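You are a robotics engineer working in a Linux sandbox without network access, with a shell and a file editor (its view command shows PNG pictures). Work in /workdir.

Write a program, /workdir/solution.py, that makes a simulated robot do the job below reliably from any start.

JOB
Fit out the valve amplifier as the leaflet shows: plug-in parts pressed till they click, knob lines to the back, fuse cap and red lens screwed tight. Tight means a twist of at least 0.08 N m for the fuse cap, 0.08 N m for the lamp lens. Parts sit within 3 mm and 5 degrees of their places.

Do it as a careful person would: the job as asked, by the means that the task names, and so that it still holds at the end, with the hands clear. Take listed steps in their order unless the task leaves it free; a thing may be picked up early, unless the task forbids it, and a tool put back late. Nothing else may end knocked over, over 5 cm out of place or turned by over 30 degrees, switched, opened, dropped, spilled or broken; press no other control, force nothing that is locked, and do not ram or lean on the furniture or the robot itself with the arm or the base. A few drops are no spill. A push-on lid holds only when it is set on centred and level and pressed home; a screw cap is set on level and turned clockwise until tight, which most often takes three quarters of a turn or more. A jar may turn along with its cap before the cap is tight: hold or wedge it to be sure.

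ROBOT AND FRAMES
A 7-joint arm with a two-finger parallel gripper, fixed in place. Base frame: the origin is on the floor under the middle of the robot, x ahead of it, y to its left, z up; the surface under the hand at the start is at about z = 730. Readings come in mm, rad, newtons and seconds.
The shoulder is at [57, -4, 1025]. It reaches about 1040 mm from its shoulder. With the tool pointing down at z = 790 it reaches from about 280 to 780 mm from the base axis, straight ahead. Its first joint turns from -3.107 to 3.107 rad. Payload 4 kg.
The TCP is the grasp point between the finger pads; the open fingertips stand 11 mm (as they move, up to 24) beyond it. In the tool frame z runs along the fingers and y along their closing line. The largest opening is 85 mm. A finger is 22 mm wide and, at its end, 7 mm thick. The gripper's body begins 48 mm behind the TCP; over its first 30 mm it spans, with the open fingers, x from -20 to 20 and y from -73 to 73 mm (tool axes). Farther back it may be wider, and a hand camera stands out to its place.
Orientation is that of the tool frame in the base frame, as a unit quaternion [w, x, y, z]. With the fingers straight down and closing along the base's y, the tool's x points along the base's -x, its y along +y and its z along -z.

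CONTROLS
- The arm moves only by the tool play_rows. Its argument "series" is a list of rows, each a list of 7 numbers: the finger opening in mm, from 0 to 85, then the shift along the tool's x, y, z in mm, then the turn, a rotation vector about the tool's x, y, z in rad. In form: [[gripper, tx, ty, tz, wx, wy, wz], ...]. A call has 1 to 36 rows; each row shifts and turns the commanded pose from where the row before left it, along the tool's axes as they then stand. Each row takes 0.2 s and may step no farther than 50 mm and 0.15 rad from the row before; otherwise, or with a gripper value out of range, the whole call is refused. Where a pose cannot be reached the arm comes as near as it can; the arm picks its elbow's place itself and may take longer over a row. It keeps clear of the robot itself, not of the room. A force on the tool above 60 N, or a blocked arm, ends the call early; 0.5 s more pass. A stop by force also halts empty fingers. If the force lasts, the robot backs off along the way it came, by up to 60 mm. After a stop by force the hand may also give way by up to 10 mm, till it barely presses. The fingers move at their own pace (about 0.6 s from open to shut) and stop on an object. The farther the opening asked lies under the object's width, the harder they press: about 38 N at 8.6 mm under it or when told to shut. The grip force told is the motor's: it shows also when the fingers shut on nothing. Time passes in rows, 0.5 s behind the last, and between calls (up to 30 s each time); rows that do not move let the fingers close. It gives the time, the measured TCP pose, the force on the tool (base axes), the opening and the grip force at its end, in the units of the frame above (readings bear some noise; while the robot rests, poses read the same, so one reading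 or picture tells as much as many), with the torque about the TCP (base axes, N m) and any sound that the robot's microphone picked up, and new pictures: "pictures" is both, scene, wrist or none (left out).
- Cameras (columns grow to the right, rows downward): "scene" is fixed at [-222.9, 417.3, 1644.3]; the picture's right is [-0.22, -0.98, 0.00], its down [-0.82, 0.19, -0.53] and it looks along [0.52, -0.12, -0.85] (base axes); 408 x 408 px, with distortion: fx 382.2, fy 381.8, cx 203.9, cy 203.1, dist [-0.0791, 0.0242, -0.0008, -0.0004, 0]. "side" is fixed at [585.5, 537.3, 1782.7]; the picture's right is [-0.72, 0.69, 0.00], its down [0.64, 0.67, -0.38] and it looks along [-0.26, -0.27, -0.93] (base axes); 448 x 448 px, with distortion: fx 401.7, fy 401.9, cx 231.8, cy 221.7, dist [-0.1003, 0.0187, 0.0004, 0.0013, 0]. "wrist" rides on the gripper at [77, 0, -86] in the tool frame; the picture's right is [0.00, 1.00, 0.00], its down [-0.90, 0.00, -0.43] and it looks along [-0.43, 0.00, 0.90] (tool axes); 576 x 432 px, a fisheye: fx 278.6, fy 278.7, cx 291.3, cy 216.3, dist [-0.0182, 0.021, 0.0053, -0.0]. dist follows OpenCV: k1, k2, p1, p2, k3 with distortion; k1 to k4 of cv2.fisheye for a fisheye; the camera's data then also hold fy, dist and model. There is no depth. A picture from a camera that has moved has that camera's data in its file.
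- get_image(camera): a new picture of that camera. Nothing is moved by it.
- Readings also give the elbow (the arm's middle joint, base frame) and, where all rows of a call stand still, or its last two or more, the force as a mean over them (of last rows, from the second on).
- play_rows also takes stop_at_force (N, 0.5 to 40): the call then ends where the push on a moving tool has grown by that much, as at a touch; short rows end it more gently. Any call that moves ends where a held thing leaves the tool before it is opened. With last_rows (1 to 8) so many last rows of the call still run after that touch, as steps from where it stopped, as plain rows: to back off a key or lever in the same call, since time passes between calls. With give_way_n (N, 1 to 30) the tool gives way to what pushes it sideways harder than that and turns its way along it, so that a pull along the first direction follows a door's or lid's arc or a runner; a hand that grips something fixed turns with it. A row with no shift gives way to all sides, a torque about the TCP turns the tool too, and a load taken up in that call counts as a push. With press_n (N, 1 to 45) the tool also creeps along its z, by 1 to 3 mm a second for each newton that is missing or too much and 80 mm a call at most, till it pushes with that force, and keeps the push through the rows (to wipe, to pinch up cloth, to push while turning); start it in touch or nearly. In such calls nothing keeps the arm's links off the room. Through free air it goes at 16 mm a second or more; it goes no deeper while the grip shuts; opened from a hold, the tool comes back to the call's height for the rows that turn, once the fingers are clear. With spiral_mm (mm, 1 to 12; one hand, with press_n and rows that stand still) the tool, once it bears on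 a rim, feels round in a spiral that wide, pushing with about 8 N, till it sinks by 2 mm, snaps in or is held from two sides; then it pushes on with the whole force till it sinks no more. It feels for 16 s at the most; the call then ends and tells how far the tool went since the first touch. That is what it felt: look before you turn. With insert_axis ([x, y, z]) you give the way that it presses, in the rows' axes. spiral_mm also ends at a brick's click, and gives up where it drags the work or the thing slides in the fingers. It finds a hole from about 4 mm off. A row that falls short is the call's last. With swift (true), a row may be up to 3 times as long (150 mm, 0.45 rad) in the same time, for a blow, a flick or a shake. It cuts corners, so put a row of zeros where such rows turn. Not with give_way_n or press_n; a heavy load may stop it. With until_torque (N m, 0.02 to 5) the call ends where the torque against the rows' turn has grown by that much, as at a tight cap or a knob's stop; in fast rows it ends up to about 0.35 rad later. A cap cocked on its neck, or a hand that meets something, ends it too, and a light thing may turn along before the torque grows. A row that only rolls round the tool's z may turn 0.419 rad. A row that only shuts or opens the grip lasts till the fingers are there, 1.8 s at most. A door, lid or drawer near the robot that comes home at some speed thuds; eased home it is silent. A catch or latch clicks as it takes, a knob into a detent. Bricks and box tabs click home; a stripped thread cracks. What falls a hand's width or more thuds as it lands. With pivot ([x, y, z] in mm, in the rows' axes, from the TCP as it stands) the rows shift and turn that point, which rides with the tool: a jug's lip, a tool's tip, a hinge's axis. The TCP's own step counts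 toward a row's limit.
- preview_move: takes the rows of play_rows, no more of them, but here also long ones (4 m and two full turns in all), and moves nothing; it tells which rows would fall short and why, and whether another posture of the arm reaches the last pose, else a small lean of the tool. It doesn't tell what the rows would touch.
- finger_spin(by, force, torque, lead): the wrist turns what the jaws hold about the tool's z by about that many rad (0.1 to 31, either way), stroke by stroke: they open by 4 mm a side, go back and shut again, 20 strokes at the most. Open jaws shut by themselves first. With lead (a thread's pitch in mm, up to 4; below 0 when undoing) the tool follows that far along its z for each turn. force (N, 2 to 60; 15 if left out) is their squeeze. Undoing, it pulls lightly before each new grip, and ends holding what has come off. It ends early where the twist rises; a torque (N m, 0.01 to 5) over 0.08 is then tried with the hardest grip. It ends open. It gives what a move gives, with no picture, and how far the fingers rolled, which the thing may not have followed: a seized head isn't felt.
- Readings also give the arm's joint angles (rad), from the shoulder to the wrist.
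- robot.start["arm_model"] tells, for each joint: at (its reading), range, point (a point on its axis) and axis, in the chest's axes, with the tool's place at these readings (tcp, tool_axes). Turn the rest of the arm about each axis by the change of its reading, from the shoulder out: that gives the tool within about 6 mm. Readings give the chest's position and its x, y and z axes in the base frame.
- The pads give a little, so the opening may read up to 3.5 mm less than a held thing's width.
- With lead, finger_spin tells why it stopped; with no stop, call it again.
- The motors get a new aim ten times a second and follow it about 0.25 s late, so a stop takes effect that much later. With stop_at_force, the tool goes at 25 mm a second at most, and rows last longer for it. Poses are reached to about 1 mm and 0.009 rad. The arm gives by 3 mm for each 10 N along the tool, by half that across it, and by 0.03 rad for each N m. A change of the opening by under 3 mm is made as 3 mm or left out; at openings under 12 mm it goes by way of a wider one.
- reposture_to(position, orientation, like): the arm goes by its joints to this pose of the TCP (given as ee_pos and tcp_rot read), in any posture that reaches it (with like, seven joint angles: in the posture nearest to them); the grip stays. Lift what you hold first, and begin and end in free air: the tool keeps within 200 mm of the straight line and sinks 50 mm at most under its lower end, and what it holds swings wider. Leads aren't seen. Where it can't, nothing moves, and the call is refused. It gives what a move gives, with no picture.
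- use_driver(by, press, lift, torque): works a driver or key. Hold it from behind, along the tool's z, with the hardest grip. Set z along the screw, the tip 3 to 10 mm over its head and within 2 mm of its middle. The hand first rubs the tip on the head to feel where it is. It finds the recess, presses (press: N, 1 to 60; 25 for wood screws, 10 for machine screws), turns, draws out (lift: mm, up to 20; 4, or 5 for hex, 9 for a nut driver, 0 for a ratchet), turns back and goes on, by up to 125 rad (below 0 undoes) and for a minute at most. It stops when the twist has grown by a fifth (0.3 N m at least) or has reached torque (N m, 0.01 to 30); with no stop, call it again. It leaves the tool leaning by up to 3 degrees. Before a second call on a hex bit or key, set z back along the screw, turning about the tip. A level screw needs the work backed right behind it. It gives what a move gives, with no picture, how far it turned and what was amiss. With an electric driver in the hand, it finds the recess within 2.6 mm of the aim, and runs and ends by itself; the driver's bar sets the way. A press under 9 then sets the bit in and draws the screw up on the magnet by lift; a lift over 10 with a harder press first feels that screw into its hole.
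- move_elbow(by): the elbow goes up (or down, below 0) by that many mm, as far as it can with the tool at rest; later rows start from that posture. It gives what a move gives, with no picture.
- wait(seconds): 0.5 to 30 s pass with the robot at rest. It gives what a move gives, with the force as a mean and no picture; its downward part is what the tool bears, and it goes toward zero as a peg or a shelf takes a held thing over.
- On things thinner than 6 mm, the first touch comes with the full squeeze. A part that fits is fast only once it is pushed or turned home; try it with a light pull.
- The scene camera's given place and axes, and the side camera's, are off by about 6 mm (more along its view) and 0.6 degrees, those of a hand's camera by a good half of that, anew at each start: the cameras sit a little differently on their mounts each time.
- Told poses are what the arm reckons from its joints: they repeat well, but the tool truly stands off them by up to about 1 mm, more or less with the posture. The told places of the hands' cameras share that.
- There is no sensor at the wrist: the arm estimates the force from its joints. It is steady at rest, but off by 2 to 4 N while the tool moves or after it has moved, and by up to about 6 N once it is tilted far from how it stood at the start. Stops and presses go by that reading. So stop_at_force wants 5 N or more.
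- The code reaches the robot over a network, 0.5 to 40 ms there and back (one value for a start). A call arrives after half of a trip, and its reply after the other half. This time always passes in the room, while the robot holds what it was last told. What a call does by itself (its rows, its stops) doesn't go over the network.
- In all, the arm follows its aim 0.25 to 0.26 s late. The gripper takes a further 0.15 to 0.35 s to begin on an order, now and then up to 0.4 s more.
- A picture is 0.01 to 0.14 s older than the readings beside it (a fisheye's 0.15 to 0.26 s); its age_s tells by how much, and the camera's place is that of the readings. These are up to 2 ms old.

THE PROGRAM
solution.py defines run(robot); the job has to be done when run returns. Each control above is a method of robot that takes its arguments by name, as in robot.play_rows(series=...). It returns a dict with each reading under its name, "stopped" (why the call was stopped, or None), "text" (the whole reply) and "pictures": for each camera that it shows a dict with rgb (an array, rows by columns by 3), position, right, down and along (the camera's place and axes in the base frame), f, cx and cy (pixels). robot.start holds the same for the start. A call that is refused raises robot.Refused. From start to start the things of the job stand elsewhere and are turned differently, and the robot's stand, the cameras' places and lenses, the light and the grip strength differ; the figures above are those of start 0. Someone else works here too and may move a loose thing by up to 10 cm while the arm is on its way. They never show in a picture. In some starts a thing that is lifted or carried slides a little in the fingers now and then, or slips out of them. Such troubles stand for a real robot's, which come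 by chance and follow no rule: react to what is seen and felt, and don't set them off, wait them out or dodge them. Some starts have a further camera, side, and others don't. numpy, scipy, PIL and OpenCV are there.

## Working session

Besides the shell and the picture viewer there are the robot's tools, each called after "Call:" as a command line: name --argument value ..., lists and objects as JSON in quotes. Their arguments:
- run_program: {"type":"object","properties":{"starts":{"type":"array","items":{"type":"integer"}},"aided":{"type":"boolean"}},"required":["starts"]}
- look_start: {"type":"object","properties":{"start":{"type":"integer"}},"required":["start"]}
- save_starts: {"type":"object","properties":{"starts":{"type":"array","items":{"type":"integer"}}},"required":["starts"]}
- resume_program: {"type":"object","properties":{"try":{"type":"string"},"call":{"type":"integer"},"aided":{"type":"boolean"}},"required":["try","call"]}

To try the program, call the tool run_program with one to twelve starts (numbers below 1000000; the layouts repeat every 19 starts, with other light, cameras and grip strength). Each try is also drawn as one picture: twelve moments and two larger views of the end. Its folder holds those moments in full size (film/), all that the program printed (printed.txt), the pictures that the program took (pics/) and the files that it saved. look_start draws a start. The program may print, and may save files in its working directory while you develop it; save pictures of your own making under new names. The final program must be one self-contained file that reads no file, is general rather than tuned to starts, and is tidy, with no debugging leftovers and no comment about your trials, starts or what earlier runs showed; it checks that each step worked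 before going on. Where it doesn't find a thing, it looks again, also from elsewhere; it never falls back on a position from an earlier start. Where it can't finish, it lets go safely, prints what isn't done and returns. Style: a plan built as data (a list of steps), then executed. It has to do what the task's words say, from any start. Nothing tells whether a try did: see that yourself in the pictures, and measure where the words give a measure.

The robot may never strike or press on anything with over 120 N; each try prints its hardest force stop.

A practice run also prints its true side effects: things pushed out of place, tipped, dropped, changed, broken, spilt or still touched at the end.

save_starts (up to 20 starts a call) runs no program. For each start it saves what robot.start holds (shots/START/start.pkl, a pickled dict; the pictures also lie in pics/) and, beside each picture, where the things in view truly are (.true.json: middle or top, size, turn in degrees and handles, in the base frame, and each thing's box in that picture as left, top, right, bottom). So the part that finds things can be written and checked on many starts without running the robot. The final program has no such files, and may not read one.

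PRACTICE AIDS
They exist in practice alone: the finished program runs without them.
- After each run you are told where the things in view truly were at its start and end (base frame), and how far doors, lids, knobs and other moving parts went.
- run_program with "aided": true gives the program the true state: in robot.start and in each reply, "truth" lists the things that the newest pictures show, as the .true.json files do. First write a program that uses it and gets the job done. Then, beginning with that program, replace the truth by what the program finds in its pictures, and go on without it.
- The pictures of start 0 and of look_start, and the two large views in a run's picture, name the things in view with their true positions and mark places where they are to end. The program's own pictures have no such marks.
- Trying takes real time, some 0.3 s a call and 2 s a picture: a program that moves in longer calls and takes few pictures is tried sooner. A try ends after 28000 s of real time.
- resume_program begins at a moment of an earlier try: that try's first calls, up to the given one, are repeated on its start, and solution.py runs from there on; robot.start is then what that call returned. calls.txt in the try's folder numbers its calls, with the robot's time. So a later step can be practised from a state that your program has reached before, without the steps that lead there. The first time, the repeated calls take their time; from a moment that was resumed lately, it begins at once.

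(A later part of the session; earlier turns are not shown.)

View /workdir/runs/036_start2022/film.png

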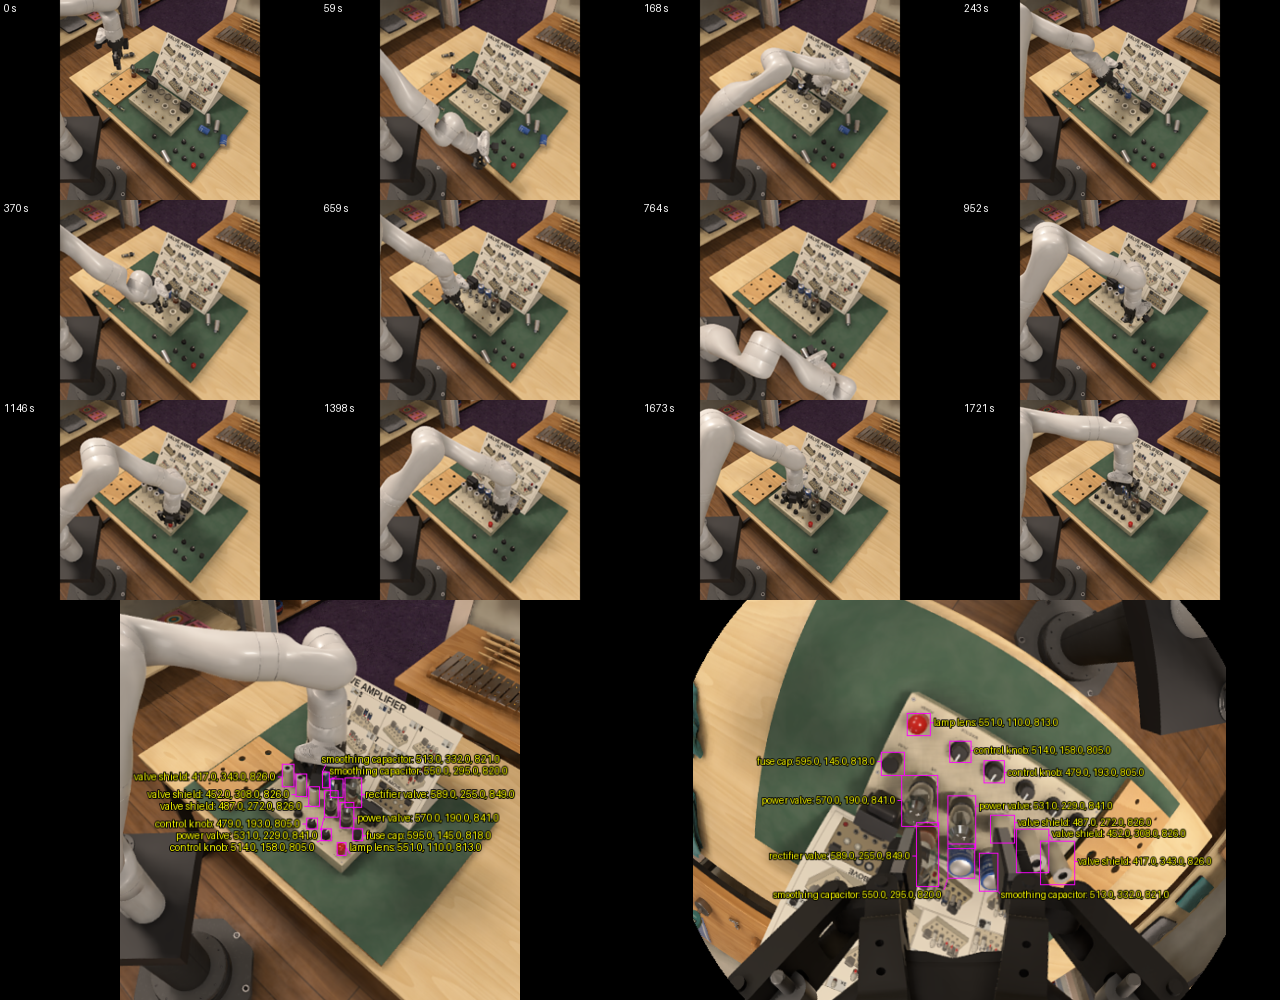

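```bash
cd /workdir && ls runs/036_start2022 runs/036_start2022/film; ls runs/036_start2022/pics | tail -4; tail -5 runs/036_start2022/calls.txt | cut -c1-200; grep -h "LINE \|SCREW\|rolled" runs/036_start2022/log.txt | tr '\n' ' ' | sed 's/  */ /g' | cut -c1-900
```

```text
runs/036_start2022:
calls.txt
film
film.png
log.txt
pics
pics.pkl
printed.txt
solution.py

runs/036_start2022/film:
00_0s.png
01_59s.png
02_168s.png
03_243s.png
04_370s.png
05_659s.png
06_764s.png
07_952s.png
08_1146s.png
09_1398s.png
10_1673s.png
11_1721s.png
871_wrist.json
871_wrist.png
874_scene.json
874_scene.png
812 1712.0 s get_image
813 1713.2 s play_rows
814 1714.9 s play_rows
815 1714.9 s get_image
816 1721.0 s play_rows
 rolled 1.292 rolled 1.292 rolled 1.292 rolled 1.292 rolled 1.292 rolled 1.292 rolled 1.292 rolled 1.292 rolled 1.292 rolled 1.292 rolled 1.292 rolled 1.292 rolled 1.292 rolled 1.292 rolled 0.384 rolled 0.035 SCREW True rolled 1.292 rolled 1.292 rolled 1.292 rolled 1.292 rolled 1.292 rolled 1.292 rolled 1.292 rolled 1.292 rolled 1.292 rolled 1.292 rolled 1.292 rolled 1.292 rolled 1.292 rolled 1.292 rolled 0.384 rolled 0.035 SCREW True LINE -1.1 s 0.74 LINE -0.5 s 0.57 LINE 1.1 s 0.73 LINE 0.3 s 0.52 LINE 0.1 s 0.68 LINE 0.2 s 0.58 LINE -0.8 s 0.59 LINE -1.0 s 0.59 LINE 1.1 s 0.67 LINE -0.2 s 0.59 
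```

```bash
cd /workdir && export OMP_NUM_THREADS=1 && cp -r src data/src_bak8 && dev/build.sh && python dev/lint.py; wc -l solution.py; grep -n "truth\|open(\|pickle\|imwrite\|logger" solution.py | head; ls; cat dev/build.sh
```

```text
unused ['run']
long 0 lines 2284
2284 solution.py
data
dev
pics
runs
shots
solution.py
src
start0
v
#!/bin/bash
cd /workdir; cat src/*.py "$@" > solution.py; python -c "import ast;ast.parse(open('solution.py').read())"; python -m pyflakes solution.py 2>/dev/null | grep -v redefinition | head
```

Call:
run_program --starts '[3000,3001,3002,3003]'

```text
start 3000: the program ran to its end; ended at 1789 s after 782 calls; force stops 0; side effects: none; picture: runs/037_start3000/film.png
truly, at the start (base frame, mm): fuse middle [210.0, 415.0, 758.0], turned -45.0 degrees; small valve middle [335.0, 217.0, 752.0], turned 132.0 degrees; valve shield middle [747.0, 228.0, 756.0], turned -167.0 degrees; small valve middle [206.0, 591.0, 741.0], turned 121.0 degrees; valve shield middle [473.0, 124.0, 756.0], turned -103.0 degrees; small valve middle [360.0, 461.0, 770.0], turned -103.0 degrees; valve shield middle [760.0, 37.0, 756.0], turned 156.0 degrees; power valve middle [300.0, 513.0, 790.0], turned -45.0 degrees; power valve middle [312.0, 690.0, 746.0], turned -68.0 degrees; rectifier valve middle [415.0, 610.0, 764.0], turned 56.0 degrees; smoothing capacitor middle [725.0, 176.0, 760.0], turned -135.0 degrees; smoothing capacitor middle [840.0, 70.0, 759.0], turned 65.0 degrees; pilot lamp middle [199.0, 315.0, 736.0], turned 63.0 degrees; fuse cap middle [732.0, -3.0, 753.0], turned -45.0 degrees; lamp lens middle [684.0, -51.0, 757.0], turned -45.0 degrees; control knob middle [605.0, 29.0, 751.0], turned -20.0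 degrees
truly, at the end (base frame, mm): valve shield middle [452.0, 378.0, 826.0], turned 128.0 degrees; small valve middle [452.0, 378.0, 823.0], turned 148.0 degrees; valve shield middle [523.0, 308.0, 826.0], turned -127.0 degrees; small valve middle [523.0, 307.0, 823.0], turned 119.0 degrees; valve shield middle [487.0, 343.0, 826.0], turned -133.0 degrees; power valve middle [605.0, 226.0, 841.0], turned 105.0 degrees; power valve middle [565.0, 266.0, 841.0], turned -64.0 degrees; rectifier valve middle [624.0, 291.0, 849.0], turned -107.0 degrees; smoothing capacitor middle [585.0, 330.0, 820.0], turned -104.0 degrees; smoothing capacitor middle [548.0, 367.0, 821.0], turned -54.0 degrees; pilot lamp middle [586.0, 145.0, 808.0], turned 150.0 degrees; fuse cap middle [630.0, 181.0, 818.0], turned -27.0 degrees; lamp lens middle [586.0, 145.0, 813.0], turned -43.0 degrees; control knob middle [479.0, 264.0, 805.0], turned -45.0 degrees; control knob middle [514.0, 229.0, 805.0], turned -45.0 degrees; control knob middle [443.0, 299.0, 805.0], turned -45.0 degrees

start 3001: the program ran to its end; ended at 2280 s after 970 calls; force stops 0; side effects: none; picture: runs/037_start3001/film.png
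truly, at the start (base frame, mm): fuse middle [69.0, 486.0, 758.0], turned -45.0 degrees; small valve middle [332.0, 653.0, 752.0], turned -158.0 degrees; valve shield middle [559.0, 191.0, 774.0], turned -45.0 degrees; small valve middle [216.0, 359.0, 752.0], turned 112.0 degrees; valve shield middle [598.0, 152.0, 774.0], turned -45.0 degrees; small valve middle [228.0, 700.0, 754.0], turned -22.0 degrees; valve shield middle [473.0, 15.0, 756.0], turned -162.0 degrees; power valve middle [82.0, 670.0, 746.0], turned -30.0 degrees; power valve middle [159.0, 584.0, 790.0], turned -70.0 degrees; rectifier valve middle [240.0, 605.0, 799.0], turned -45.0 degrees; smoothing capacitor middle [601.0, 228.0, 760.0], turned 66.0 degrees; smoothing capacitor middle [767.0, 204.0, 759.0], turned -135.0 degrees; pilot lamp middle [281.0, 290.0, 748.0], turned -147.0 degrees; fuse cap middle [632.0, 59.0, 753.0], turned -50.0 degrees; lamp lens middle [543.0, 20.0, 757.0], turned -45.0 degrees; control knob middle [464.0, 99.0, 751.0], turned -20.0 degrees
truly, at the end (base frame, mm): small valve middle [346.0, 414.0, 823.0], turned 154.0 degrees; valve shield middle [346.0, 414.0, 826.0], turned 136.0 degrees; small valve middle [310.0, 449.0, 823.0], turned 134.0 degrees; valve shield middle [381.0, 378.0, 826.0], turned 30.0 degrees; small valve middle [381.0, 378.0, 823.0], turned -135.0 degrees; valve shield middle [311.0, 449.0, 826.0], turned 173.0 degrees; power valve middle [424.0, 335.0, 841.0], turned 117.0 degrees; power valve middle [463.0, 296.0, 841.0], turned -175.0 degrees; rectifier valve middle [484.0, 362.0, 849.0], turned -45.0 degrees; smoothing capacitor middle [443.0, 401.0, 820.0], turned -100.0 degrees; smoothing capacitor middle [407.0, 438.0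, 821.0], turned -26.0 degrees; pilot lamp middle [445.0, 216.0, 808.0], turned -12.0 degrees; fuse cap middle [489.0, 251.0, 818.0], turned -33.0 degrees; lamp lens middle [445.0, 216.0, 813.0], turned 77.0 degrees; control knob middle [373.0, 299.0, 805.0], turned -47.0 degrees; control knob middle [267.0, 405.0, 805.0], turned -45.0 degrees

start 3002: the program ran to its end; ended at 2070 s after 918 calls; force stops 0; side effects: none; picture: runs/037_start3002/film.png
truly, at the start (base frame, mm): small valve middle [222.0, 307.0, 752.0], turned 103.0 degrees; valve shield middle [614.0, 277.0, 756.0], turned -85.0 degrees; small valve middle [126.0, 329.0, 749.0], turned -78.0 degrees; valve shield middle [334.0, 190.0, 756.0], turned 142.0 degrees; small valve middle [189.0, 400.0, 752.0], turned -46.0 degrees; valve shield middle [439.0, 35.0, 756.0], turned 133.0 degrees; power valve middle [334.0, 640.0, 758.0], turned -61.0 degrees; power valve middle [274.0, 491.0, 758.0], turned 109.0 degrees; rectifier valve middle [266.0, 678.0, 762.0], turned 27.0 degrees; smoothing capacitor middle [650.0, 220.0, 760.0], turned -116.0 degrees; smoothing capacitor middle [748.0, 135.0, 747.0], turned -142.0 degrees; pilot lamp middle [136.0, 377.0, 748.0], turned 11.0 degrees; fuse cap middle [590.0, 67.0, 753.0], turned -45.0 degrees; lamp lens middle [593.0, -67.0, 742.0], turned 31.0 degrees; control knob middle [464.0, 99.0, 751.0], turned -20.0 degrees; control knob middle [503.0, 60.0, 751.0], turned -85.0 degrees
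truly, at the end (base frame, mm): small valve middle [310.0, 449.0, 823.0], turned 135.0 degrees; valve shield middle [310.0, 449.0, 826.0], turned -143.0 degrees; small valve middle [381.0, 379.0, 823.0], turned 179.0 degrees; valve shield middle [346.0, 414.0, 826.0], turned -160.0 degrees; small valve middle [346.0, 414.0, 823.0], turned 31.0 degrees; valve shield middle [381.0, 379.0, 826.0], turned -145.0 degrees; power valve middle [423.0, 336.0, 841.0], turned -64.0 degrees; power valve middle [463.0, 297.0, 840.0], turned -72.0 degrees; rectifier valve middle [483.0, 362.0, 849.0], turned -149.0 degrees; smoothing capacitor middle [443.0, 401.0, 820.0], turned -92.0 degrees; smoothing capacitor middle [407.0, 438.0, 820.0], turned -25.0 degrees; pilot lamp middle [445.0, 216.0, 808.0], turned -14.0 degrees; fuse cap middle [489.0, 251.0, 818.0], turned -16.0 degrees; lamp lens middle [445.0, 216.0, 813.0], turned 179.0 degrees; control knob middle [373.0, 299.0, 805.0], turned -45.0 degrees; control knob middle [408.0, 264.0, 805.0], turned -46.0 degrees

start 3003: the program ran to its end; ended at 1942 s after 891 calls; force stops 0; side effects: none; picture: runs/037_start3003/film.png
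truly, at the start (base frame, mm): fuse middle [174.0, 521.0, 758.0], turned -45.0 degrees; small valve middle [72.0, 519.0, 740.0], turned -174.0 degrees; valve shield middle [713.0, 329.0, 756.0], turned -53.0 degrees; small valve middle [101.0, 626.0, 741.0], turned 128.0 degrees; valve shield middle [680.0, 289.0, 756.0], turned -115.0 degrees; small valve middle [312.0, 732.0, 752.0], turned 66.0 degrees; valve shield middle [742.0, -60.0, 744.0], turned -52.0 degrees; power valve middle [391.0, 712.0, 758.0], turned 93.0 degrees; power valve middle [325.0, 559.0, 790.0], turned -45.0 degrees; rectifier valve middle [346.0, 641.0, 799.0], turned -45.0 degrees; smoothing capacitor middle [651.0, 230.0, 760.0], turned 149.0 degrees; smoothing capacitor middle [814.0, 274.0, 760.0], turned -152.0 degrees; pilot lamp middle [372.0, 521.0, 748.0], turned -85.0 degrees; fuse cap middle [723.0, 98.0, 753.0], turned -57.0 degrees; lamp lens middle [643.0, 57.0, 754.0], turned -70.0 degrees; control knob middle [570.0, 135.0, 751.0], turned -20.0 degrees
truly, at the end (base frame, mm): small valve middle [452.0, 449.0, 823.0], turned 114.0 degrees; valve shield middle [416.0, 485.0, 826.0], turned 171.0 degrees; small valve middle [487.0, 414.0, 823.0], turned -134.0 degrees; valve shield middle [452.0, 449.0, 826.0], turned -136.0 degrees; small valve middle [416.0, 485.0, 823.0], turned 137.0 degrees; valve shield middle [487.0, 414.0, 826.0], turned 177.0 degrees; power valve middle [530.0, 372.0, 841.0], turned -99.0 degrees; power valve middle [569.0, 332.0, 840.0], turned 90.0 degrees; rectifier valve middle [588.0, 396.0, 849.0], turned 15.0 degrees; smoothing capacitor middle [549.0, 437.0, 821.0], turned -74.0 degrees; smoothing capacitor middle [513.0, 473.0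, 821.0], turned -112.0 degrees; pilot lamp middle [551.0, 251.0, 808.0], turned -6.0 degrees; fuse cap middle [595.0, 287.0, 818.0], turned -40.0 degrees; lamp lens middle [551.0, 251.0, 813.0], turned -15.0 degrees; control knob middle [443.0, 370.0, 805.0], turned -46.0 degrees; control knob middle [408.0, 405.0, 805.0], turned -45.0 degrees
```

```bash
cd /workdir; for s in 3000 3001 3002 3003; do echo "== $s"; cat runs/037_start$s/printed.txt | tail -15; done; ls runs/037_start3000 runs/037_start3000/film; ls runs/037_start3000/pics | tail -5
```

```text
== 3000
== 3001
== 3002
== 3003
runs/037_start3000:
calls.txt
film
film.png
pics
printed.txt
solution.py

runs/037_start3000/film:
00_0s.png
01_36s.png
02_119s.png
03_183s.png
04_266s.png
05_424s.png
06_592s.png
07_915s.png
08_1079s.png
09_1273s.png
10_1575s.png
11_1789s.png
825_wrist.png
836_wrist.json
836_wrist.png
838_wrist.json
838_wrist.png
```

View /workdir/runs/037_start3000/film.png

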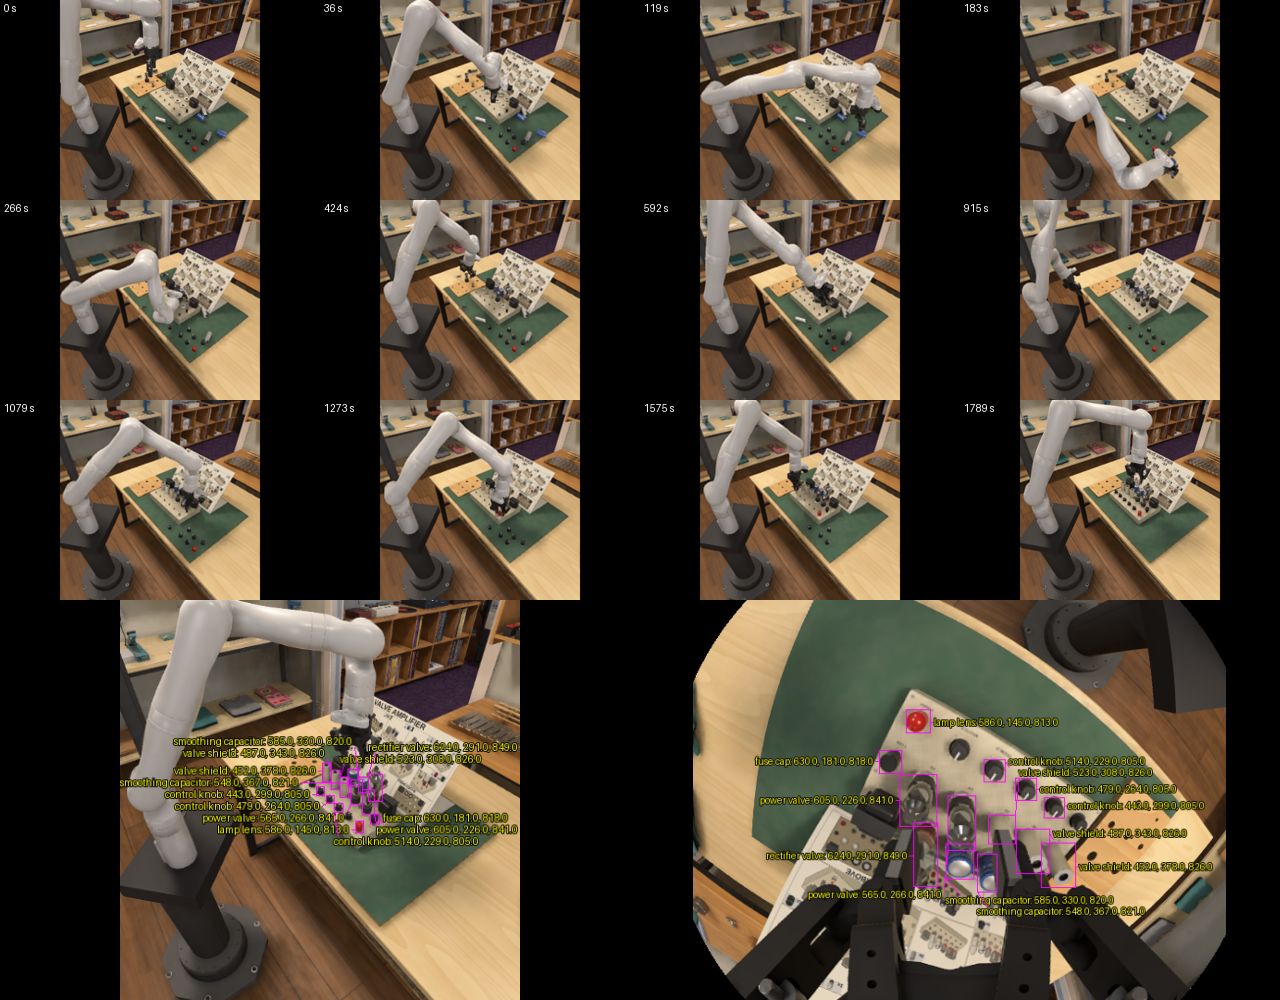

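```bash
cd /workdir && sed -n 1,400p src/70_fit.py
```

```text
# ---------------------------------------------------------------- handling the parts

STILL = [0.0] * 7
TROUBLES_PER_PART, FRESH_STARTS = 20, 3
PARKING_HEIGHT = 1020.0
LEAST_LINE, LINE_TOLERANCE = 0.3, math.radians(1.5)
TIGHT_TORQUE, THREAD_PITCH, LEAST_TURNS = 0.15, 1.0, 2.2


class Fitter:
    """Takes parts, moves them and sets them in."""

    def __init__(self, robot):
        self.arm = Arm(robot)
        self.eyes = Eyes(self.arm)
        self.bench = Bench(self.arm, self.eyes)
        self.move = None     # the move whose part is in the hand
        self.doubted = None  # the last part that a glance did not find in its place
        self.touched = None  # the seat into which a part was last pushed
        self.fresh_starts = collections.Counter()  # how often a part was taken out of each seat to do better

    @property
    def held(self):
        """The held part, in the tool's frame."""
        return self.move.hold.part(self.move.part.kind)

    @property
    def load(self):
        return [self.held.balls()] if self.move else []

    def fit(self, seat):
        """Brings a part to its seat, by way of other places if it cannot be held well where it is."""
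        self.arm.barred.clear()
        troubles, staged = [], None
        for _ in range(3 * TROUBLES_PER_PART):
            try:
                moves = self.choose(seat, staged, len(troubles))
                self.take(moves[0])
                if len(moves) == 1:
                    return self.set_in(moves[0].leave, seat)
                staged = self.set_down(moves[0].leave)
            except Trouble as trouble:
                troubles.append(trouble)
                staged = None
                with contextlib.suppress(Trouble):
                    self.recover()
                    self.press_beneath(seat)
                if self.move or len(troubles) == TROUBLES_PER_PART:
                    raise
        raise Trouble('no way was found to hold the part')

    def choose(self, seat, staged, troubles):
        """Looks at the loose parts that suit the seat and plans the moves for one of them. Where the hand cannot get
        at any, it makes room first. After several troubles it looks over everything again."""
        bench, hemmed = self.bench, None
        if not bench.stock(seat.kind) or (troubles % 5 == 4 and not staged):
            bench.survey()
        for known in [staged] if staged else bench.stock(seat.kind):
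            part = bench.inspect(known, troubles)
            if part is None:
                bench.search_around(known.middle)
                part = bench.nearest(known.kind, known.middle, 8)
            if part is None:
                raise Trouble('the part is no longer where it was')
            moves = plan_fitting(self.arm, part, seat, bench.parts(without=part), staged is not None)
            if moves:
                return moves
            hemmed = part
        if hemmed is None:
            raise Trouble('no such part was seen')
        self.free(hemmed, max(18, 30 * (troubles - 2)))
        raise Trouble('the hand cannot get at the part')

    def free(self, part, reach):
        """Takes a neighbour within reach away from a part that is hemmed in, or else pushes or rolls the part to
        where there is more room."""
        arm, bench = self.arm, self.bench
        outline = Obstacles([part], above=math.inf)
        gaps = {other: outline.clearance(other.balls(), reach) for other in bench.loose if other is not part}
        for other in sorted((other for other in gaps if gaps[other] < reach), key=gaps.get):
            if plan_clearing(arm, other, bench.parts(without=other), part):
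                other = bench.inspect(other)
                move = other and plan_clearing(arm, other, bench.parts(without=other), part)
                if move:
                    self.take(move)
                    self.set_down(move.leave)
                return
        if abs(part.axis[2]) < 0.4:
            push = plan_push(arm, part, bench.parts(without=part))
            roll = push or plan_roll(arm, part, bench.parts(without=part))
            if roll:
                self.stroke(*roll, feel=push is None)
                bench.forget(part)
                bench.loose.append(part.moved(Pose(roll[1] * (0.9 if push else 0.4), np.eye(3))))

    def stroke(self, contact, stroke, feel):
        """Lowers the shut fingertips to the contact, or until they touch if they are to feel, and makes the stroke."""
        arm = self.arm
        self.go([contact.empty, contact.pose, contact.pose.shifted(stroke)], 0)
        short = self.approach(contact.pose.raised(5 * feel))
        if feel:
            arm.slide(contact.pose.raised(-3), 0.7, stop_at_force=5)
        if short < 3:
            arm.slide(arm.pose.shifted(stroke), 1.5 if feel else 4, stop_at_force=14)
        arm.slide(arm.pose.shifted(4 * UP if feel else -4 * unit(stroke)), 1.5)
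        arm.slide(arm.pose.shifted(contact.empty.p - contact.pose.p), 10)

    def go(self, poses, opening=None, unlisted=()):
        """Travels to the first pose, in a posture from which the others can be reached."""
        arm, obstacles = self.arm, Obstacles([*self.bench.parts(), *unlisted])
        arm.make_room(obstacles, self.load, opening)
        posture, _ = arm.posture(poses, arm.joints)
        if posture is None:
            raise Trouble('that place is out of reach')
        arm.travel(poses[0], posture, obstacles, self.load)

    def approach(self, pose, gently=14.0):
        """Goes straight to the pose, feeling its way over the last stretch. Returns how far it fell short."""
        arm = self.arm
        way = arm.pose.p - pose.p
        if np.linalg.norm(way) > gently + 6 and arm.slide(pose.shifted(unit(way) * gently), 12, stop_at_force=12):
            return np.linalg.norm(arm.pose.p - pose.p)
        if not arm.slide(pose, 4, stop_at_force=10) and np.linalg.norm(arm.pose.p - pose.p) > 0.4:
            arm.slide(pose, stop_at_force=10)
        return np.linalg.norm(arm.pose.p - pose.p)

    def take(self, move, glance=True):
        """Grips the move's part and lifts it."""
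        arm, take = self.arm, move.take
        self.go([take.empty, take.pose, take.laden], take.opening)
        if glance:
            self.check_place(move.part)
        reached = self.approach(take.pose) < 3
        if reached:
            arm.grip(0)
        if not reached or not -4.5 < arm.gap - move.hold.width < 2:
            arm.barred.append(take.pose)
            arm.grip(max(take.opening, arm.gap + 4) if reached else take.opening)
            arm.slide(take.empty, 8)
            raise Trouble('the fingers did not get hold of the part')
        self.bench.forget(move.part)
        self.move = move
        if arm.slide(take.laden, 10):
            raise Trouble(f'lifting failed: {arm.reading["stopped"]}')
        self.check_hold()

    def check_place(self, part):
        """Makes sure, just before the hand closes in, that the part has not been moved."""
        if self.doubted and np.linalg.norm(self.doubted.middle - part.middle) < 3:
            return
        evidence = Evidence(self.eyes.snap())
        seen = evidence.rate(part.kind, part.middle[None], part.axis[None])[1][0]
        found = refine(part, [(evidence, 1.0)], 0.8, 3, (1, 1, 0, 0, 0), borne=False)
        if seen > 0.5 and found.score < 0.3 * part.score:
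            self.doubted = part
            raise Trouble('the part seems to have been moved')

    def check_hold(self):
        if abs(self.arm.gap - self.move.hold.width) > 4.5:
            raise Trouble('the part has slipped')

    def empty_handed(self):
        """Shuts the fingers on the held part. Returns whether it is gone."""
        self.arm.opening = 0.0
        self.arm.call('play_rows', series=[STILL] * 4)
        if self.arm.gap < 3:
            self.move = None
        return self.move is None

    def let_go(self, leave):
        arm = self.arm
        arm.grip(leave.opening)
        self.move = None
        arm.slide(arm.pose.shifted(leave.empty.p - leave.pose.p), 10)

    def set_down(self, leave, slack=9):
        """Puts the held part down at a free place, where it may touch so much too early. Returns the part."""
        self.go([leave.laden, leave.pose, leave.empty])
        if self.approach(leave.pose.raised(0.3)) > slack:
            self.bench.loose.append(self.held.moved(leave.pose))  # stands for what is in the way
            self.arm.slide(leave.laden, 10)
            raise Trouble('that place is not free')
        part = replace(self.held.moved(self.arm.pose), score=1.0)
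        self.bench.loose.append(part)
        self.let_go(leave)
        return part

    def set_in(self, leave, seat):
        """Sets the held part in its seat and makes it fast. If it stays loose or leans, it is taken out again."""
        arm, bench, move, part, clicks = self.arm, self.bench, self.move, seat.part, self.arm.clicks
        try:
            self.go([leave.laden, leave.pose, leave.empty])
            self.check_hold()
            self.approach(leave.pose.raised(seat.entry - seat.home + 3), 6)
            leave = self.line_up(leave, seat)
            self.insert(leave, seat)
            leave = self.line_up(leave, seat)
        except Trouble:
            if not self.back_out(leave, seat):
                raise
            done = not seat.threaded and seat.kind is not KNOB
        else:
            done = not seat.threaded or self.screw(leave.pose)
            self.let_go(leave)
        if done and not seat.threaded and arm.clicks == clicks:
            rise = self.press_top(seat, (20, 35) if seat.clicks else (10,))
            done = arm.clicks > clicks if seat.clicks else abs(rise) < 3
        bench.loose = [other for other in bench.loose if not overlaps(part, other)]
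        if not done or self.needs_reseating(seat):
            bench.loose.append(part)
            self.take(replace(move, part=part, take=leave), glance=False)
            raise Trouble('the part does not sit properly')
        bench.seated[seat] = part

    def needs_reseating(self, seat):
        """Looks whether the part in this seat leans too far."""
        with contextlib.suppress(Trouble):
            if seat.lean and self.bench.lean(seat.part) > seat.lean:
                if self.may_start_afresh(seat):
                    return True
                print(f'Not quite done: {seat.name} leans.')
        return False

    def may_start_afresh(self, seat):
        self.fresh_starts[seat] += 1
        return self.fresh_starts[seat] <= FRESH_STARTS

    def back_out(self, leave, seat):
        """Lifts the hand off a seat after a trouble. Returns whether the part has stayed behind in the seat."""
        arm = self.arm
        if np.linalg.norm((arm.pose.p - leave.pose.p)[:2]) > 25:
            return False
        arm.slide(arm.pose.raised(max(0, leave.laden.p[2] - arm.pose.p[2])), 6)
        if not self.empty_handed():
            return False
        if self.press_top(seat, ()) > -2.5:
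            return True
        self.bench.search_around(seat.part.middle)
        return False

    def insert(self, leave, seat):
        """Feels the held part into its seat and pushes it home. A shield has to slip over its valve easily. The lamp
        is held so narrowly that it is tried without a spiral first. A part that could topple has to click before it
        is let go."""
        arm, clicks, self.touched = self.arm, self.arm.clicks, seat
        if seat.kind is SHIELD and arm.slide(leave.pose.raised(12), 3, stop_at_force=6) and self.may_start_afresh(seat):
            raise Trouble('the shield catches on its valve')
        for spiral in (0, 3, 5) if seat.kind is LAMP else (3, 5):
            self.press(seat.push, spiral)
            self.check_hold()
            if arm.clicks > clicks or arm.pose.p[2] - leave.pose.p[2] < 5:
                break
        else:
            raise Trouble('the part does not go in')
        if seat.clicks and arm.clicks == clicks:
            self.press(seat.push)
            self.check_hold()
        if seat.lean and arm.clicks == clicks and self.may_start_afresh(seat):
            raise Trouble('the part does not click')

    def line_up(self, leave, seat):
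        """Turns a held knob, over its shaft or on it, until its line points to the back. Returns the contact,
        turned along."""
        if seat.part.line is None:
            return leave
        arm = self.arm
        for _ in range(4):
            top = self.held.moved(arm.pose).at(KNOB.length)
            azimuth, strength = line_direction(self.eyes.snap(), top, seat.part.line, 4)
            if strength < LEAST_LINE:
                raise Trouble("the knob's line does not show")
            if abs(seat.part.line - azimuth) < LINE_TOLERANCE:
                return leave
            spin = about_z(seat.part.line - azimuth)
            correction = Pose(top - spin @ top, spin)
            leave = leave.moved(correction)
            hand = placed(hand_balls(round(leave.opening)), leave.pose)
            needed = np.vstack([hand, sight_line(leave.pose, seat.part)])
            if Obstacles(self.bench.parts()).clearance(needed) < 0:
                break
            arm.slide(correction @ arm.pose)
        raise Trouble('the knob has turned too far in the fingers')

    def press(self, force, spiral=0):
        """Presses straight down, feeling round in a spiral if its width is given."""
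        options = {'spiral_mm': spiral} if spiral else {}
        down = (-self.arm.pose.R[2]).tolist()
        self.arm.call('play_rows', series=[STILL] * 10, press_n=force, insert_axis=down, **options)

    def press_top(self, seat, forces):
        """Feels for the top of a part in the seat with the shut fingertips and, if it is there, presses on it with
        one force after the other until it clicks. Returns how far above its proper height the fingertips ended."""
        arm, part, clicks = self.arm, seat.part, self.arm.clicks
        others = self.bench.parts(without=self.bench.seated.get(seat))
        contact = plan_touch(arm, part, others, [part.at(seat.kind.length)], np.arange(12) * math.pi / 6, -2 * UP)
        if contact is None:
            return math.inf
        above = contact.empty.raised(0 if forces else seat.entry - seat.home)
        self.go([above, contact.pose], 0, [part])
        if self.approach(contact.pose.raised(5), 6) < 2:
            arm.slide(contact.pose.raised(-5), 1, stop_at_force=7)
        for force in forces:
            if arm.clicks == clicks and -2.5 < arm.pose.p[2] - contact.pose.p[2] < 5:
                self.press(force)
        rise = arm.pose.p[2] - contact.pose.p[2]
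        arm.slide(above, 8)
        return rise

    def press_beneath(self, seat):
        """After a failed try at a shield or cap, presses the part that it is to cover home again."""
        beneath = [other for other in self.bench.seated if other.socket is seat.socket]
        if beneath and self.touched is seat and not self.move:
            self.touched = None
            self.press_top(beneath[0], (20 if beneath[0].clicks else 10,))

    def spin(self, start, by, **options):
        """One stroke of turning a cap, within the sweep that begins at the start pose. Returns how far the
        fingers went and whether the twist stopped them."""
        arm = self.arm
        arm.slide(Pose(arm.pose.p, start.R @ about_z(max(-by, 0))))
        reply = arm.call('finger_spin', by=by, force=20, lead=math.copysign(THREAD_PITCH, by), **options)
        arm.opening = arm.gap
        return abs(reply['fingers rolled']), 'twist' in (reply['stopped'] or '')

    def screw(self, start):
        """Turns a cap until it stops twice in a row. Returns whether it is tight; one that jams early is undone."""
        total, stopped = 0.0, False
        while total < 5 * 2 * math.pi:
            was_stopped, (rolled, stopped) = stopped, self.spin(start, SPIN_STROKE, torque=TIGHT_TORQUE)
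            total += max(rolled, 0.1)
            if was_stopped and stopped and rolled < 0.4:
                break
        if stopped and total > LEAST_TURNS * 2 * math.pi:
            return True
        for _ in range(math.ceil(total / SPIN_STROKE) if stopped else 0):
            self.spin(start, -SPIN_STROKE)
            if self.arm.gap < self.move.hold.width + 2:
                break
        return False

    def recover(self):
        """Frees the hand after a trouble: puts down what it holds, or looks for what it has lost. The part may have
        slid in the fingers, so from the second place on it is let go wherever it bears."""
        arm, bench = self.arm, self.bench
        if self.move is None:
            return
        part, hold = self.held.moved(arm.pose), self.move.hold

        def leaves(upright):
            sites = (Site(arm, place, bench.parts()) for place in free_places(arm, part, bench.parts(), 60, upright))
            ways = (site.with_ways(site.best_contact(hold), hold) for site in sites if site.best_contact(hold))
            yield from itertools.islice(filter(None, ways), 3)

        for tried, leave in enumerate(itertools.chain(leaves(False), leaves(True), [self.move.take])):
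            if self.empty_handed():
                bench.search_around(arm.pose.p)
                return
            with contextlib.suppress(Trouble):
                self.set_down(leave, 35 if tried else 9)
                return

    def clear_off(self):
        """Lowers anything that is still held until it bears and lets it go; then takes the hand well away."""
        arm = self.arm
        if self.move:
            arm.slide(arm.pose.raised(TABLE_TOP - arm.pose.p[2]), 4, stop_at_force=6)
            arm.grip(arm.gap + 10)
            self.move = None
        arm.make_room(Obstacles(self.bench.parts()))
        arm.slide(arm.pose.raised(max(0, PARKING_HEIGHT - arm.pose.p[2])), stop_at_force=15)


def run(robot):
    fitter = Fitter(robot)
    plan = [('finding the kit', fitter.bench.find_kit), ('finding the parts', fitter.bench.survey),
            *((f'fitting {seat.name}', functools.partial(fitter.fit, seat)) for seat in SEATS)]
    for done, (name, step) in enumerate(plan):
        try:
            step()
        except Trouble as trouble:
            print(f'Stopped at {name}: {trouble}. Not done: {", ".join(left for left, _ in plan[done:])}.')
            break
    with contextlib.suppress(Trouble):
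        fitter.clear_off()
```

```bash
cd /workdir && tail -30 runs/037_start3000/calls.txt | cut -c1-160; ls runs/037_start3000/pics | wc -l; cat runs/037_start3000/pics/838_wrist.json | head -c 800
```

```text
747 1724.3 s play_rows
748 1727.9 s reposture_to
749 1727.9 s get_image
750 1732.2 s reposture_to
751 1736.2 s reposture_to
752 1736.2 s get_image
753 1737.6 s reposture_to
754 1742.5 s reposture_to
755 1743.6 s reposture_to
756 1743.6 s get_image
757 1745.7 s play_rows
758 1749.3 s reposture_to
759 1750.7 s reposture_to
760 1750.7 s get_image
761 1752.0 s play_rows
762 1753.4 s play_rows
763 1754.1 s play_rows
764 1755.4 s play_rows
765 1756.5 s play_rows
766 1763.1 s reposture_to
767 1767.3 s reposture_to
768 1769.1 s play_rows
769 1770.0 s play_rows
770 1770.8 s play_rows
771 1770.8 s get_image
772 1780.2 s play_rows
773 1780.2 s get_image
774 1781.3 s play_rows
775 1783.0 s play_rows
776 1789.2 s play_rows
254
{"position": [531.1, 119.0, 911.7], "right": [-0.9686, 0.2487, 0.0071], "down": [0.2283, 0.877, 0.4228], "along": [0.0989, 0.4111, -0.9062], "f": 278.6, "cx": 291.3, "cy": 216.3, "fy": 278.7, "dist": [-0.0182, 0.021, 0.0053, -0.0], "model": "fisheye", "age_s": 0.24}
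```

```bash
cd /workdir && cat src/15_seats.py; sed -n 1,80p src/30_camera.py
```

```text
@dataclass(frozen=True, eq=False)
class Seat:
    """Where a part belongs: the height of its bottom when it is home and when it may first touch, the push that
    it needs, and by how many degrees it may be seen to lean, if its socket lets it."""
    name: str
    kind: Kind
    socket: Socket
    home: float
    entry: float
    push: float
    lean: float = None

    @property
    def threaded(self):
        return self.kind in (LENS, FUSE_CAP)

    @property
    def clicks(self):
        return not self.threaded and self.kind is not FUSE

    @property
    def part(self):
        middle = np.array([self.socket.x, self.socket.y, self.home + self.kind.length / 2])
        return Part(self.kind, middle, UP, line=math.pi / 2 if self.kind is KNOB else None)


LEAFLET = (  # in its order: kind, sockets, home, entry, push, lean
    (CAPACITOR, CLAMPS, 793, 805, 25, 4.0),
    (RECTIFIER, [RECTIFIER_SOCKET], 794.5, 805, 25, 2.4),
    (POWER_VALVE, POWER_SOCKETS, 794.5, 805, 25, 2.8),
    (SMALL_VALVE, SMALL_SOCKETS, 795, 802, 18, 5.0),
    (SHIELD, SMALL_SOCKETS, 794, 852, 18),
    (LAMP, [LAMP_HOLDER], 794.5, 803.5, 7),
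    (FUSE, [FUSE_HOLDER], 793, 813, 7),
    (LENS, [LAMP_HOLDER], 798, 820, 6),
    (FUSE_CAP, [FUSE_HOLDER], 807, 826, 6),
    (KNOB, SHAFTS, 795.5, 808, 18))
SEATS = [Seat(f'{kind.name} {i + 1}' if len(sockets) > 1 else kind.name, kind, socket, *rest)
         for kind, sockets, *rest in LEAFLET for i, socket in enumerate(sockets)]

# ---------------------------------------------------------------- cameras

class View:
    """One picture and its camera, placed in the kit's frame."""

    def __init__(self, picture, kit, mount_error=None, gap=None):
        self.picture, self.gap = picture, gap
        self.rgb = np.asarray(picture['rgb'], np.float32)
        self.focal = np.array([picture['f'], picture.get('fy', picture['f'])], np.float32)
        self.middle = np.array([picture['cx'], picture['cy']], np.float32)
        self.k = [float(k) for k in picture.get('dist', ())] + [0.0] * 4
        self.fisheye = picture.get('model') == 'fisheye'
        u, _, vt = np.linalg.svd(np.column_stack([picture['right'], picture['down'], picture['along']]))
        self.told = Pose(np.array(picture['position'], float), u @ vt)
        self.place(kit, mount_error)

    def place(self, kit, mount_error=None):
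        self.mount_error = mount_error or Pose(np.zeros(3), np.eye(3))
        self.pose = kit.inverse() @ self.told @ self.mount_error
        self.eye = self.pose.p

    def _lens(self, t):
        t2 = t * t
        return 1 + t2 * (self.k[0] + t2 * (self.k[1] + t2 * (self.k[2] + t2 * self.k[3])))

    def project(self, points):
        return self.project_own((np.asarray(points, float) - self.eye) @ self.pose.R)

    def project_own(self, q):
        """The pixels of points that are given in the camera's own axes."""
        if self.fisheye:
            r = np.hypot(q[..., 0], q[..., 1]) + 1e-9
            t = np.minimum(np.arctan2(r, q[..., 2]), 1.5)
            return q[..., :2] * (t * self._lens(t) / r)[..., None] * self.focal + self.middle
        m = q[..., :2] / np.maximum(q[..., 2:], 1e-6)
        r2 = np.minimum((m * m).sum(axis=-1, keepdims=True), 1.0)
        return m * (1 + r2 * (self.k[0] + r2 * self.k[1])) * self.focal + self.middle

    def rays(self, pixels):
        """The directions in which a fisheye sees these pixels."""
        m = (np.asarray(pixels, float) - self.middle) / self.focal
        d = np.linalg.norm(m, axis=-1) + 1e-9
        t = d
        for _ in range(5):
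            t = d / self._lens(t)
        return np.concatenate([m * (np.sin(t) / d)[..., None], np.cos(t)[..., None]], axis=-1) @ self.pose.R.T

    def free(self):
        """1 at the pixels that show the room, 0 at those outside the lens or hidden by the hand."""
        mask = np.zeros(self.rgb.shape[:2], np.uint8)
        radius = int(1.04 * self.focal[0]) if self.fisheye else 9999
        cv2.circle(mask, np.rint(self.middle).astype(int).tolist(), radius, 1, -1)
        if self.gap is not None:
            to_camera = (CAMERA_MOUNT @ self.mount_error).inverse()
            corners = np.vstack([np.eye(3), -np.eye(3)])
            for piece in hand_pieces(round(self.gap))[:12]:
                skin = piece[:, None, :3] + corners * (0.8 * piece[:, None, 3:] + 1.2)
                hull = cv2.convexHull(self.project_own(to_camera.apply(skin.reshape(-1, 3))).astype(np.int32))
                cv2.fillConvexPoly(mask, hull, 0)
        return mask.astype(np.float32)


def sample(image, pixels):
    """The image's values at pixels of any array shape; 0 outside of it."""
    flat = np.asarray(pixels, np.float32).reshape(-1, 2)
    padded = np.zeros((math.ceil(max(len(flat), 1) / 1024) * 1024, 2), np.float32)
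    padded[:len(flat)] = flat
    values = cv2.remap(image, padded.reshape(-1, 1024, 2), None, cv2.INTER_LINEAR)
    return values.reshape(len(padded), -1)[:len(flat)].reshape(np.shape(pixels)[:-1] + image.shape[2:])


def grid(xs, ys, z):
    x, y = np.meshgrid(xs, ys)
    return np.stack([x, y, np.full(x.shape, float(z))], axis=-1)


def kit_pose(x, y, yaw, z=0.0):
    return Pose(np.array([x, y, z], float), turn(UP * yaw))
```

```bash
cd /workdir && grep -n "Socket(\|SHAFTS\|CLAMPS\|_HOLDER =" src/*.py | head -20; grep -n "^KNOB\|^FUSE \|^LAMP " -A2 src/10_parts.py | head -20; sed -n 1,30p dev/lib.py
```

```text
src/00_model.py:52:CLAMPS = [Socket(x, 62, 805, 21, 18.3) for x in (-52, 0)]
src/00_model.py:53:RECTIFIER_SOCKET = Socket(56, 62, 804.6, 16.9, 10.3)
src/00_model.py:54:POWER_SOCKETS = [Socket(x, 2, 804.6, 16.9, 10.3) for x in (32, 88)]
src/00_model.py:55:SMALL_SOCKETS = [Socket(x, 2, 802, 11.9, 7.0) for x in (-128, -78, -28)]
src/00_model.py:56:SHAFTS = [Socket(x, -60, 808, 3) for x in (-128, -78, -28, 22, 72)]
src/00_model.py:57:LAMP_HOLDER = Socket(132, -68, 803.5, 7.7, 5.2)
src/00_model.py:58:FUSE_HOLDER = Socket(138, -12, 813, 6.7, 3.7)
src/00_model.py:60:SOCKETS = CLAMPS + WHITE_SOCKETS + SHAFTS + [LAMP_HOLDER, FUSE_HOLDER]
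src/15_seats.py:30:    (CAPACITOR, CLAMPS, 793, 805, 25, 4.0),
src/15_seats.py:39:    (KNOB, SHAFTS, 795.5, 808, 18))
src/20_arm.py:150:                  for s in SMALL_SOCKETS + SHAFTS + [LAMP_HOLDER] if s.rim > above]
src/40_find.py:269:    for s in CLAMPS + WHITE_SOCKETS:
src/40_find.py:469:    shafts = [Part(FUSE, np.array([s.x, s.y, s.rim + 1 - FUSE.length / 2]), UP) for s in SHAFTS]  # they look like fuses
40:LAMP = Kind('pilot lamp', 25, (95, 6), ((0, 9, 4.6), (9, 11, 6.3), (11, 25, 5.5)),
41-            ((11, 23, 5.5), (6, 14, 6.3), (1, 8, 4.5)), (
42-    ('brass', 0, 0, 0, 4.5, 9, 4.5, 9, 6.3, 11, 6.3, 11, 0), ('frosted', 11, 5.5, 21, 5.5, 24, 3.5, 25, 0)))
43:FUSE = Kind('fuse', 32, (90, 3.1), ((0, 32, 3.1),), ((0, 32, 3.1),), (
44-    ('metal', 0, 0, 0, 3.1, 6, 3.1), ('glass', 6, 2.9, 26, 2.9), ('metal', 26, 3.1, 32, 3.1, 32, 0)))
45-LENS = Kind('lamp lens', 30, (90, 11.5), ((0, 26, 11.5), (26, 30, 9)), ((0, 22, 11.5),), (
--
49:KNOB = Kind('control knob', 19, (100, 11.3), ((0, 3, 13), (3, 19, 10)), ((3, 19, 10),), (
50-    ('black', 0, 3.5, 0, 13, 3, 13, 3, 10, 19, 10, 19, 0), ('hollow', 0, 3.3, 12, 3.3, 12, 0)))
51-
import glob,sys,pickle,time,os
for f in sorted(glob.glob('/workdir/src/*.py')): exec(compile(open(f).read(),f,'exec'))
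np.set_printoptions(precision=2,suppress=True,linewidth=200)
sys.path.insert(0,'/workdir/dev')
def load(f): return pickle.load(open(f,'rb'))
def survey(s):
    d=load(f'/workdir/data/s{s}.pkl'); kit=Pose(*d['kit']); m=Pose(*d['mount'])
    vs=[View(p,kit,m,85) for p in d['pics']]
    T=[dict(t,k=kit.inverse().apply(t['centre'])) for t in d['truth']]
    return vs,T,kit
def mosaic(vs,u0=-560,u1=560,v0=-240,v1=250,s=1.0,z=750):
    P=grid(np.arange(u0,u1,s),np.arange(v1,v0,-s),z); best=np.zeros(P.shape[:2]); out=np.zeros(P.shape,np.float32)
    for v in vs:
        px=v.project(P); w=sample(v.free,px)*(v.eye[2]-z)/np.linalg.norm(P-v.eye,axis=-1)**1.2
        m=w>best; out[m]=sample(v.rgb,px)[m]; best[m]=w[m]
    return np.ascontiguousarray(out[:,:,::-1].clip(0,255).astype(np.uint8))
STARTS=[0,1,2,3,4,5,6,7,8,9,13,14,16,17]
ALL={CAPACITOR:2,RECTIFIER:1,POWER_VALVE:2,SMALL_VALVE:3,SHIELD:3,LAMP:1,FUSE:1,LENS:1,FUSE_CAP:1,KNOB:5}
KIND={k.name:k for k in ALL}; KIND['smoothing capacitor']=CAPACITOR
def overlay(view,parts,sc=1.0,box=None):
    im=np.ascontiguousarray(view.rgb[:,:,::-1].clip(0,255).astype(np.uint8)); o=np.zeros(2)
    if box is not None:
        c=view.project(box[0]); n=int(box[1]*view.focal[0]/np.linalg.norm(box[0]-view.eye)); im=cv2.getRectSubPix(im,(n,n),tuple(c.tolist())); o=c-(n-1)/2; sc=box[2]/n
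    im=cv2.resize(im,None,fx=sc,fy=sc,interpolation=cv2.INTER_CUBIC)
    if box is not None: im=cv2.resize(im,(box[2],box[2]))
    for p in parts:
        d=unit(view.eye-p.middle); c=p.axis@d; f=unit(d-p.axis*c+1e-6); F=np.stack([p.axis,f,np.cross(p.axis,f)])
        e=stencil(p.kind).edges[int(round(np.arccos(np.clip(c,-1,1))/STENCIL_ANGLES[1]))]@F+p.middle
        for q in (view.project(e)-o+.5)*sc-.5:
            x,y=int(round(q[0])),int(round(q[1]))
```

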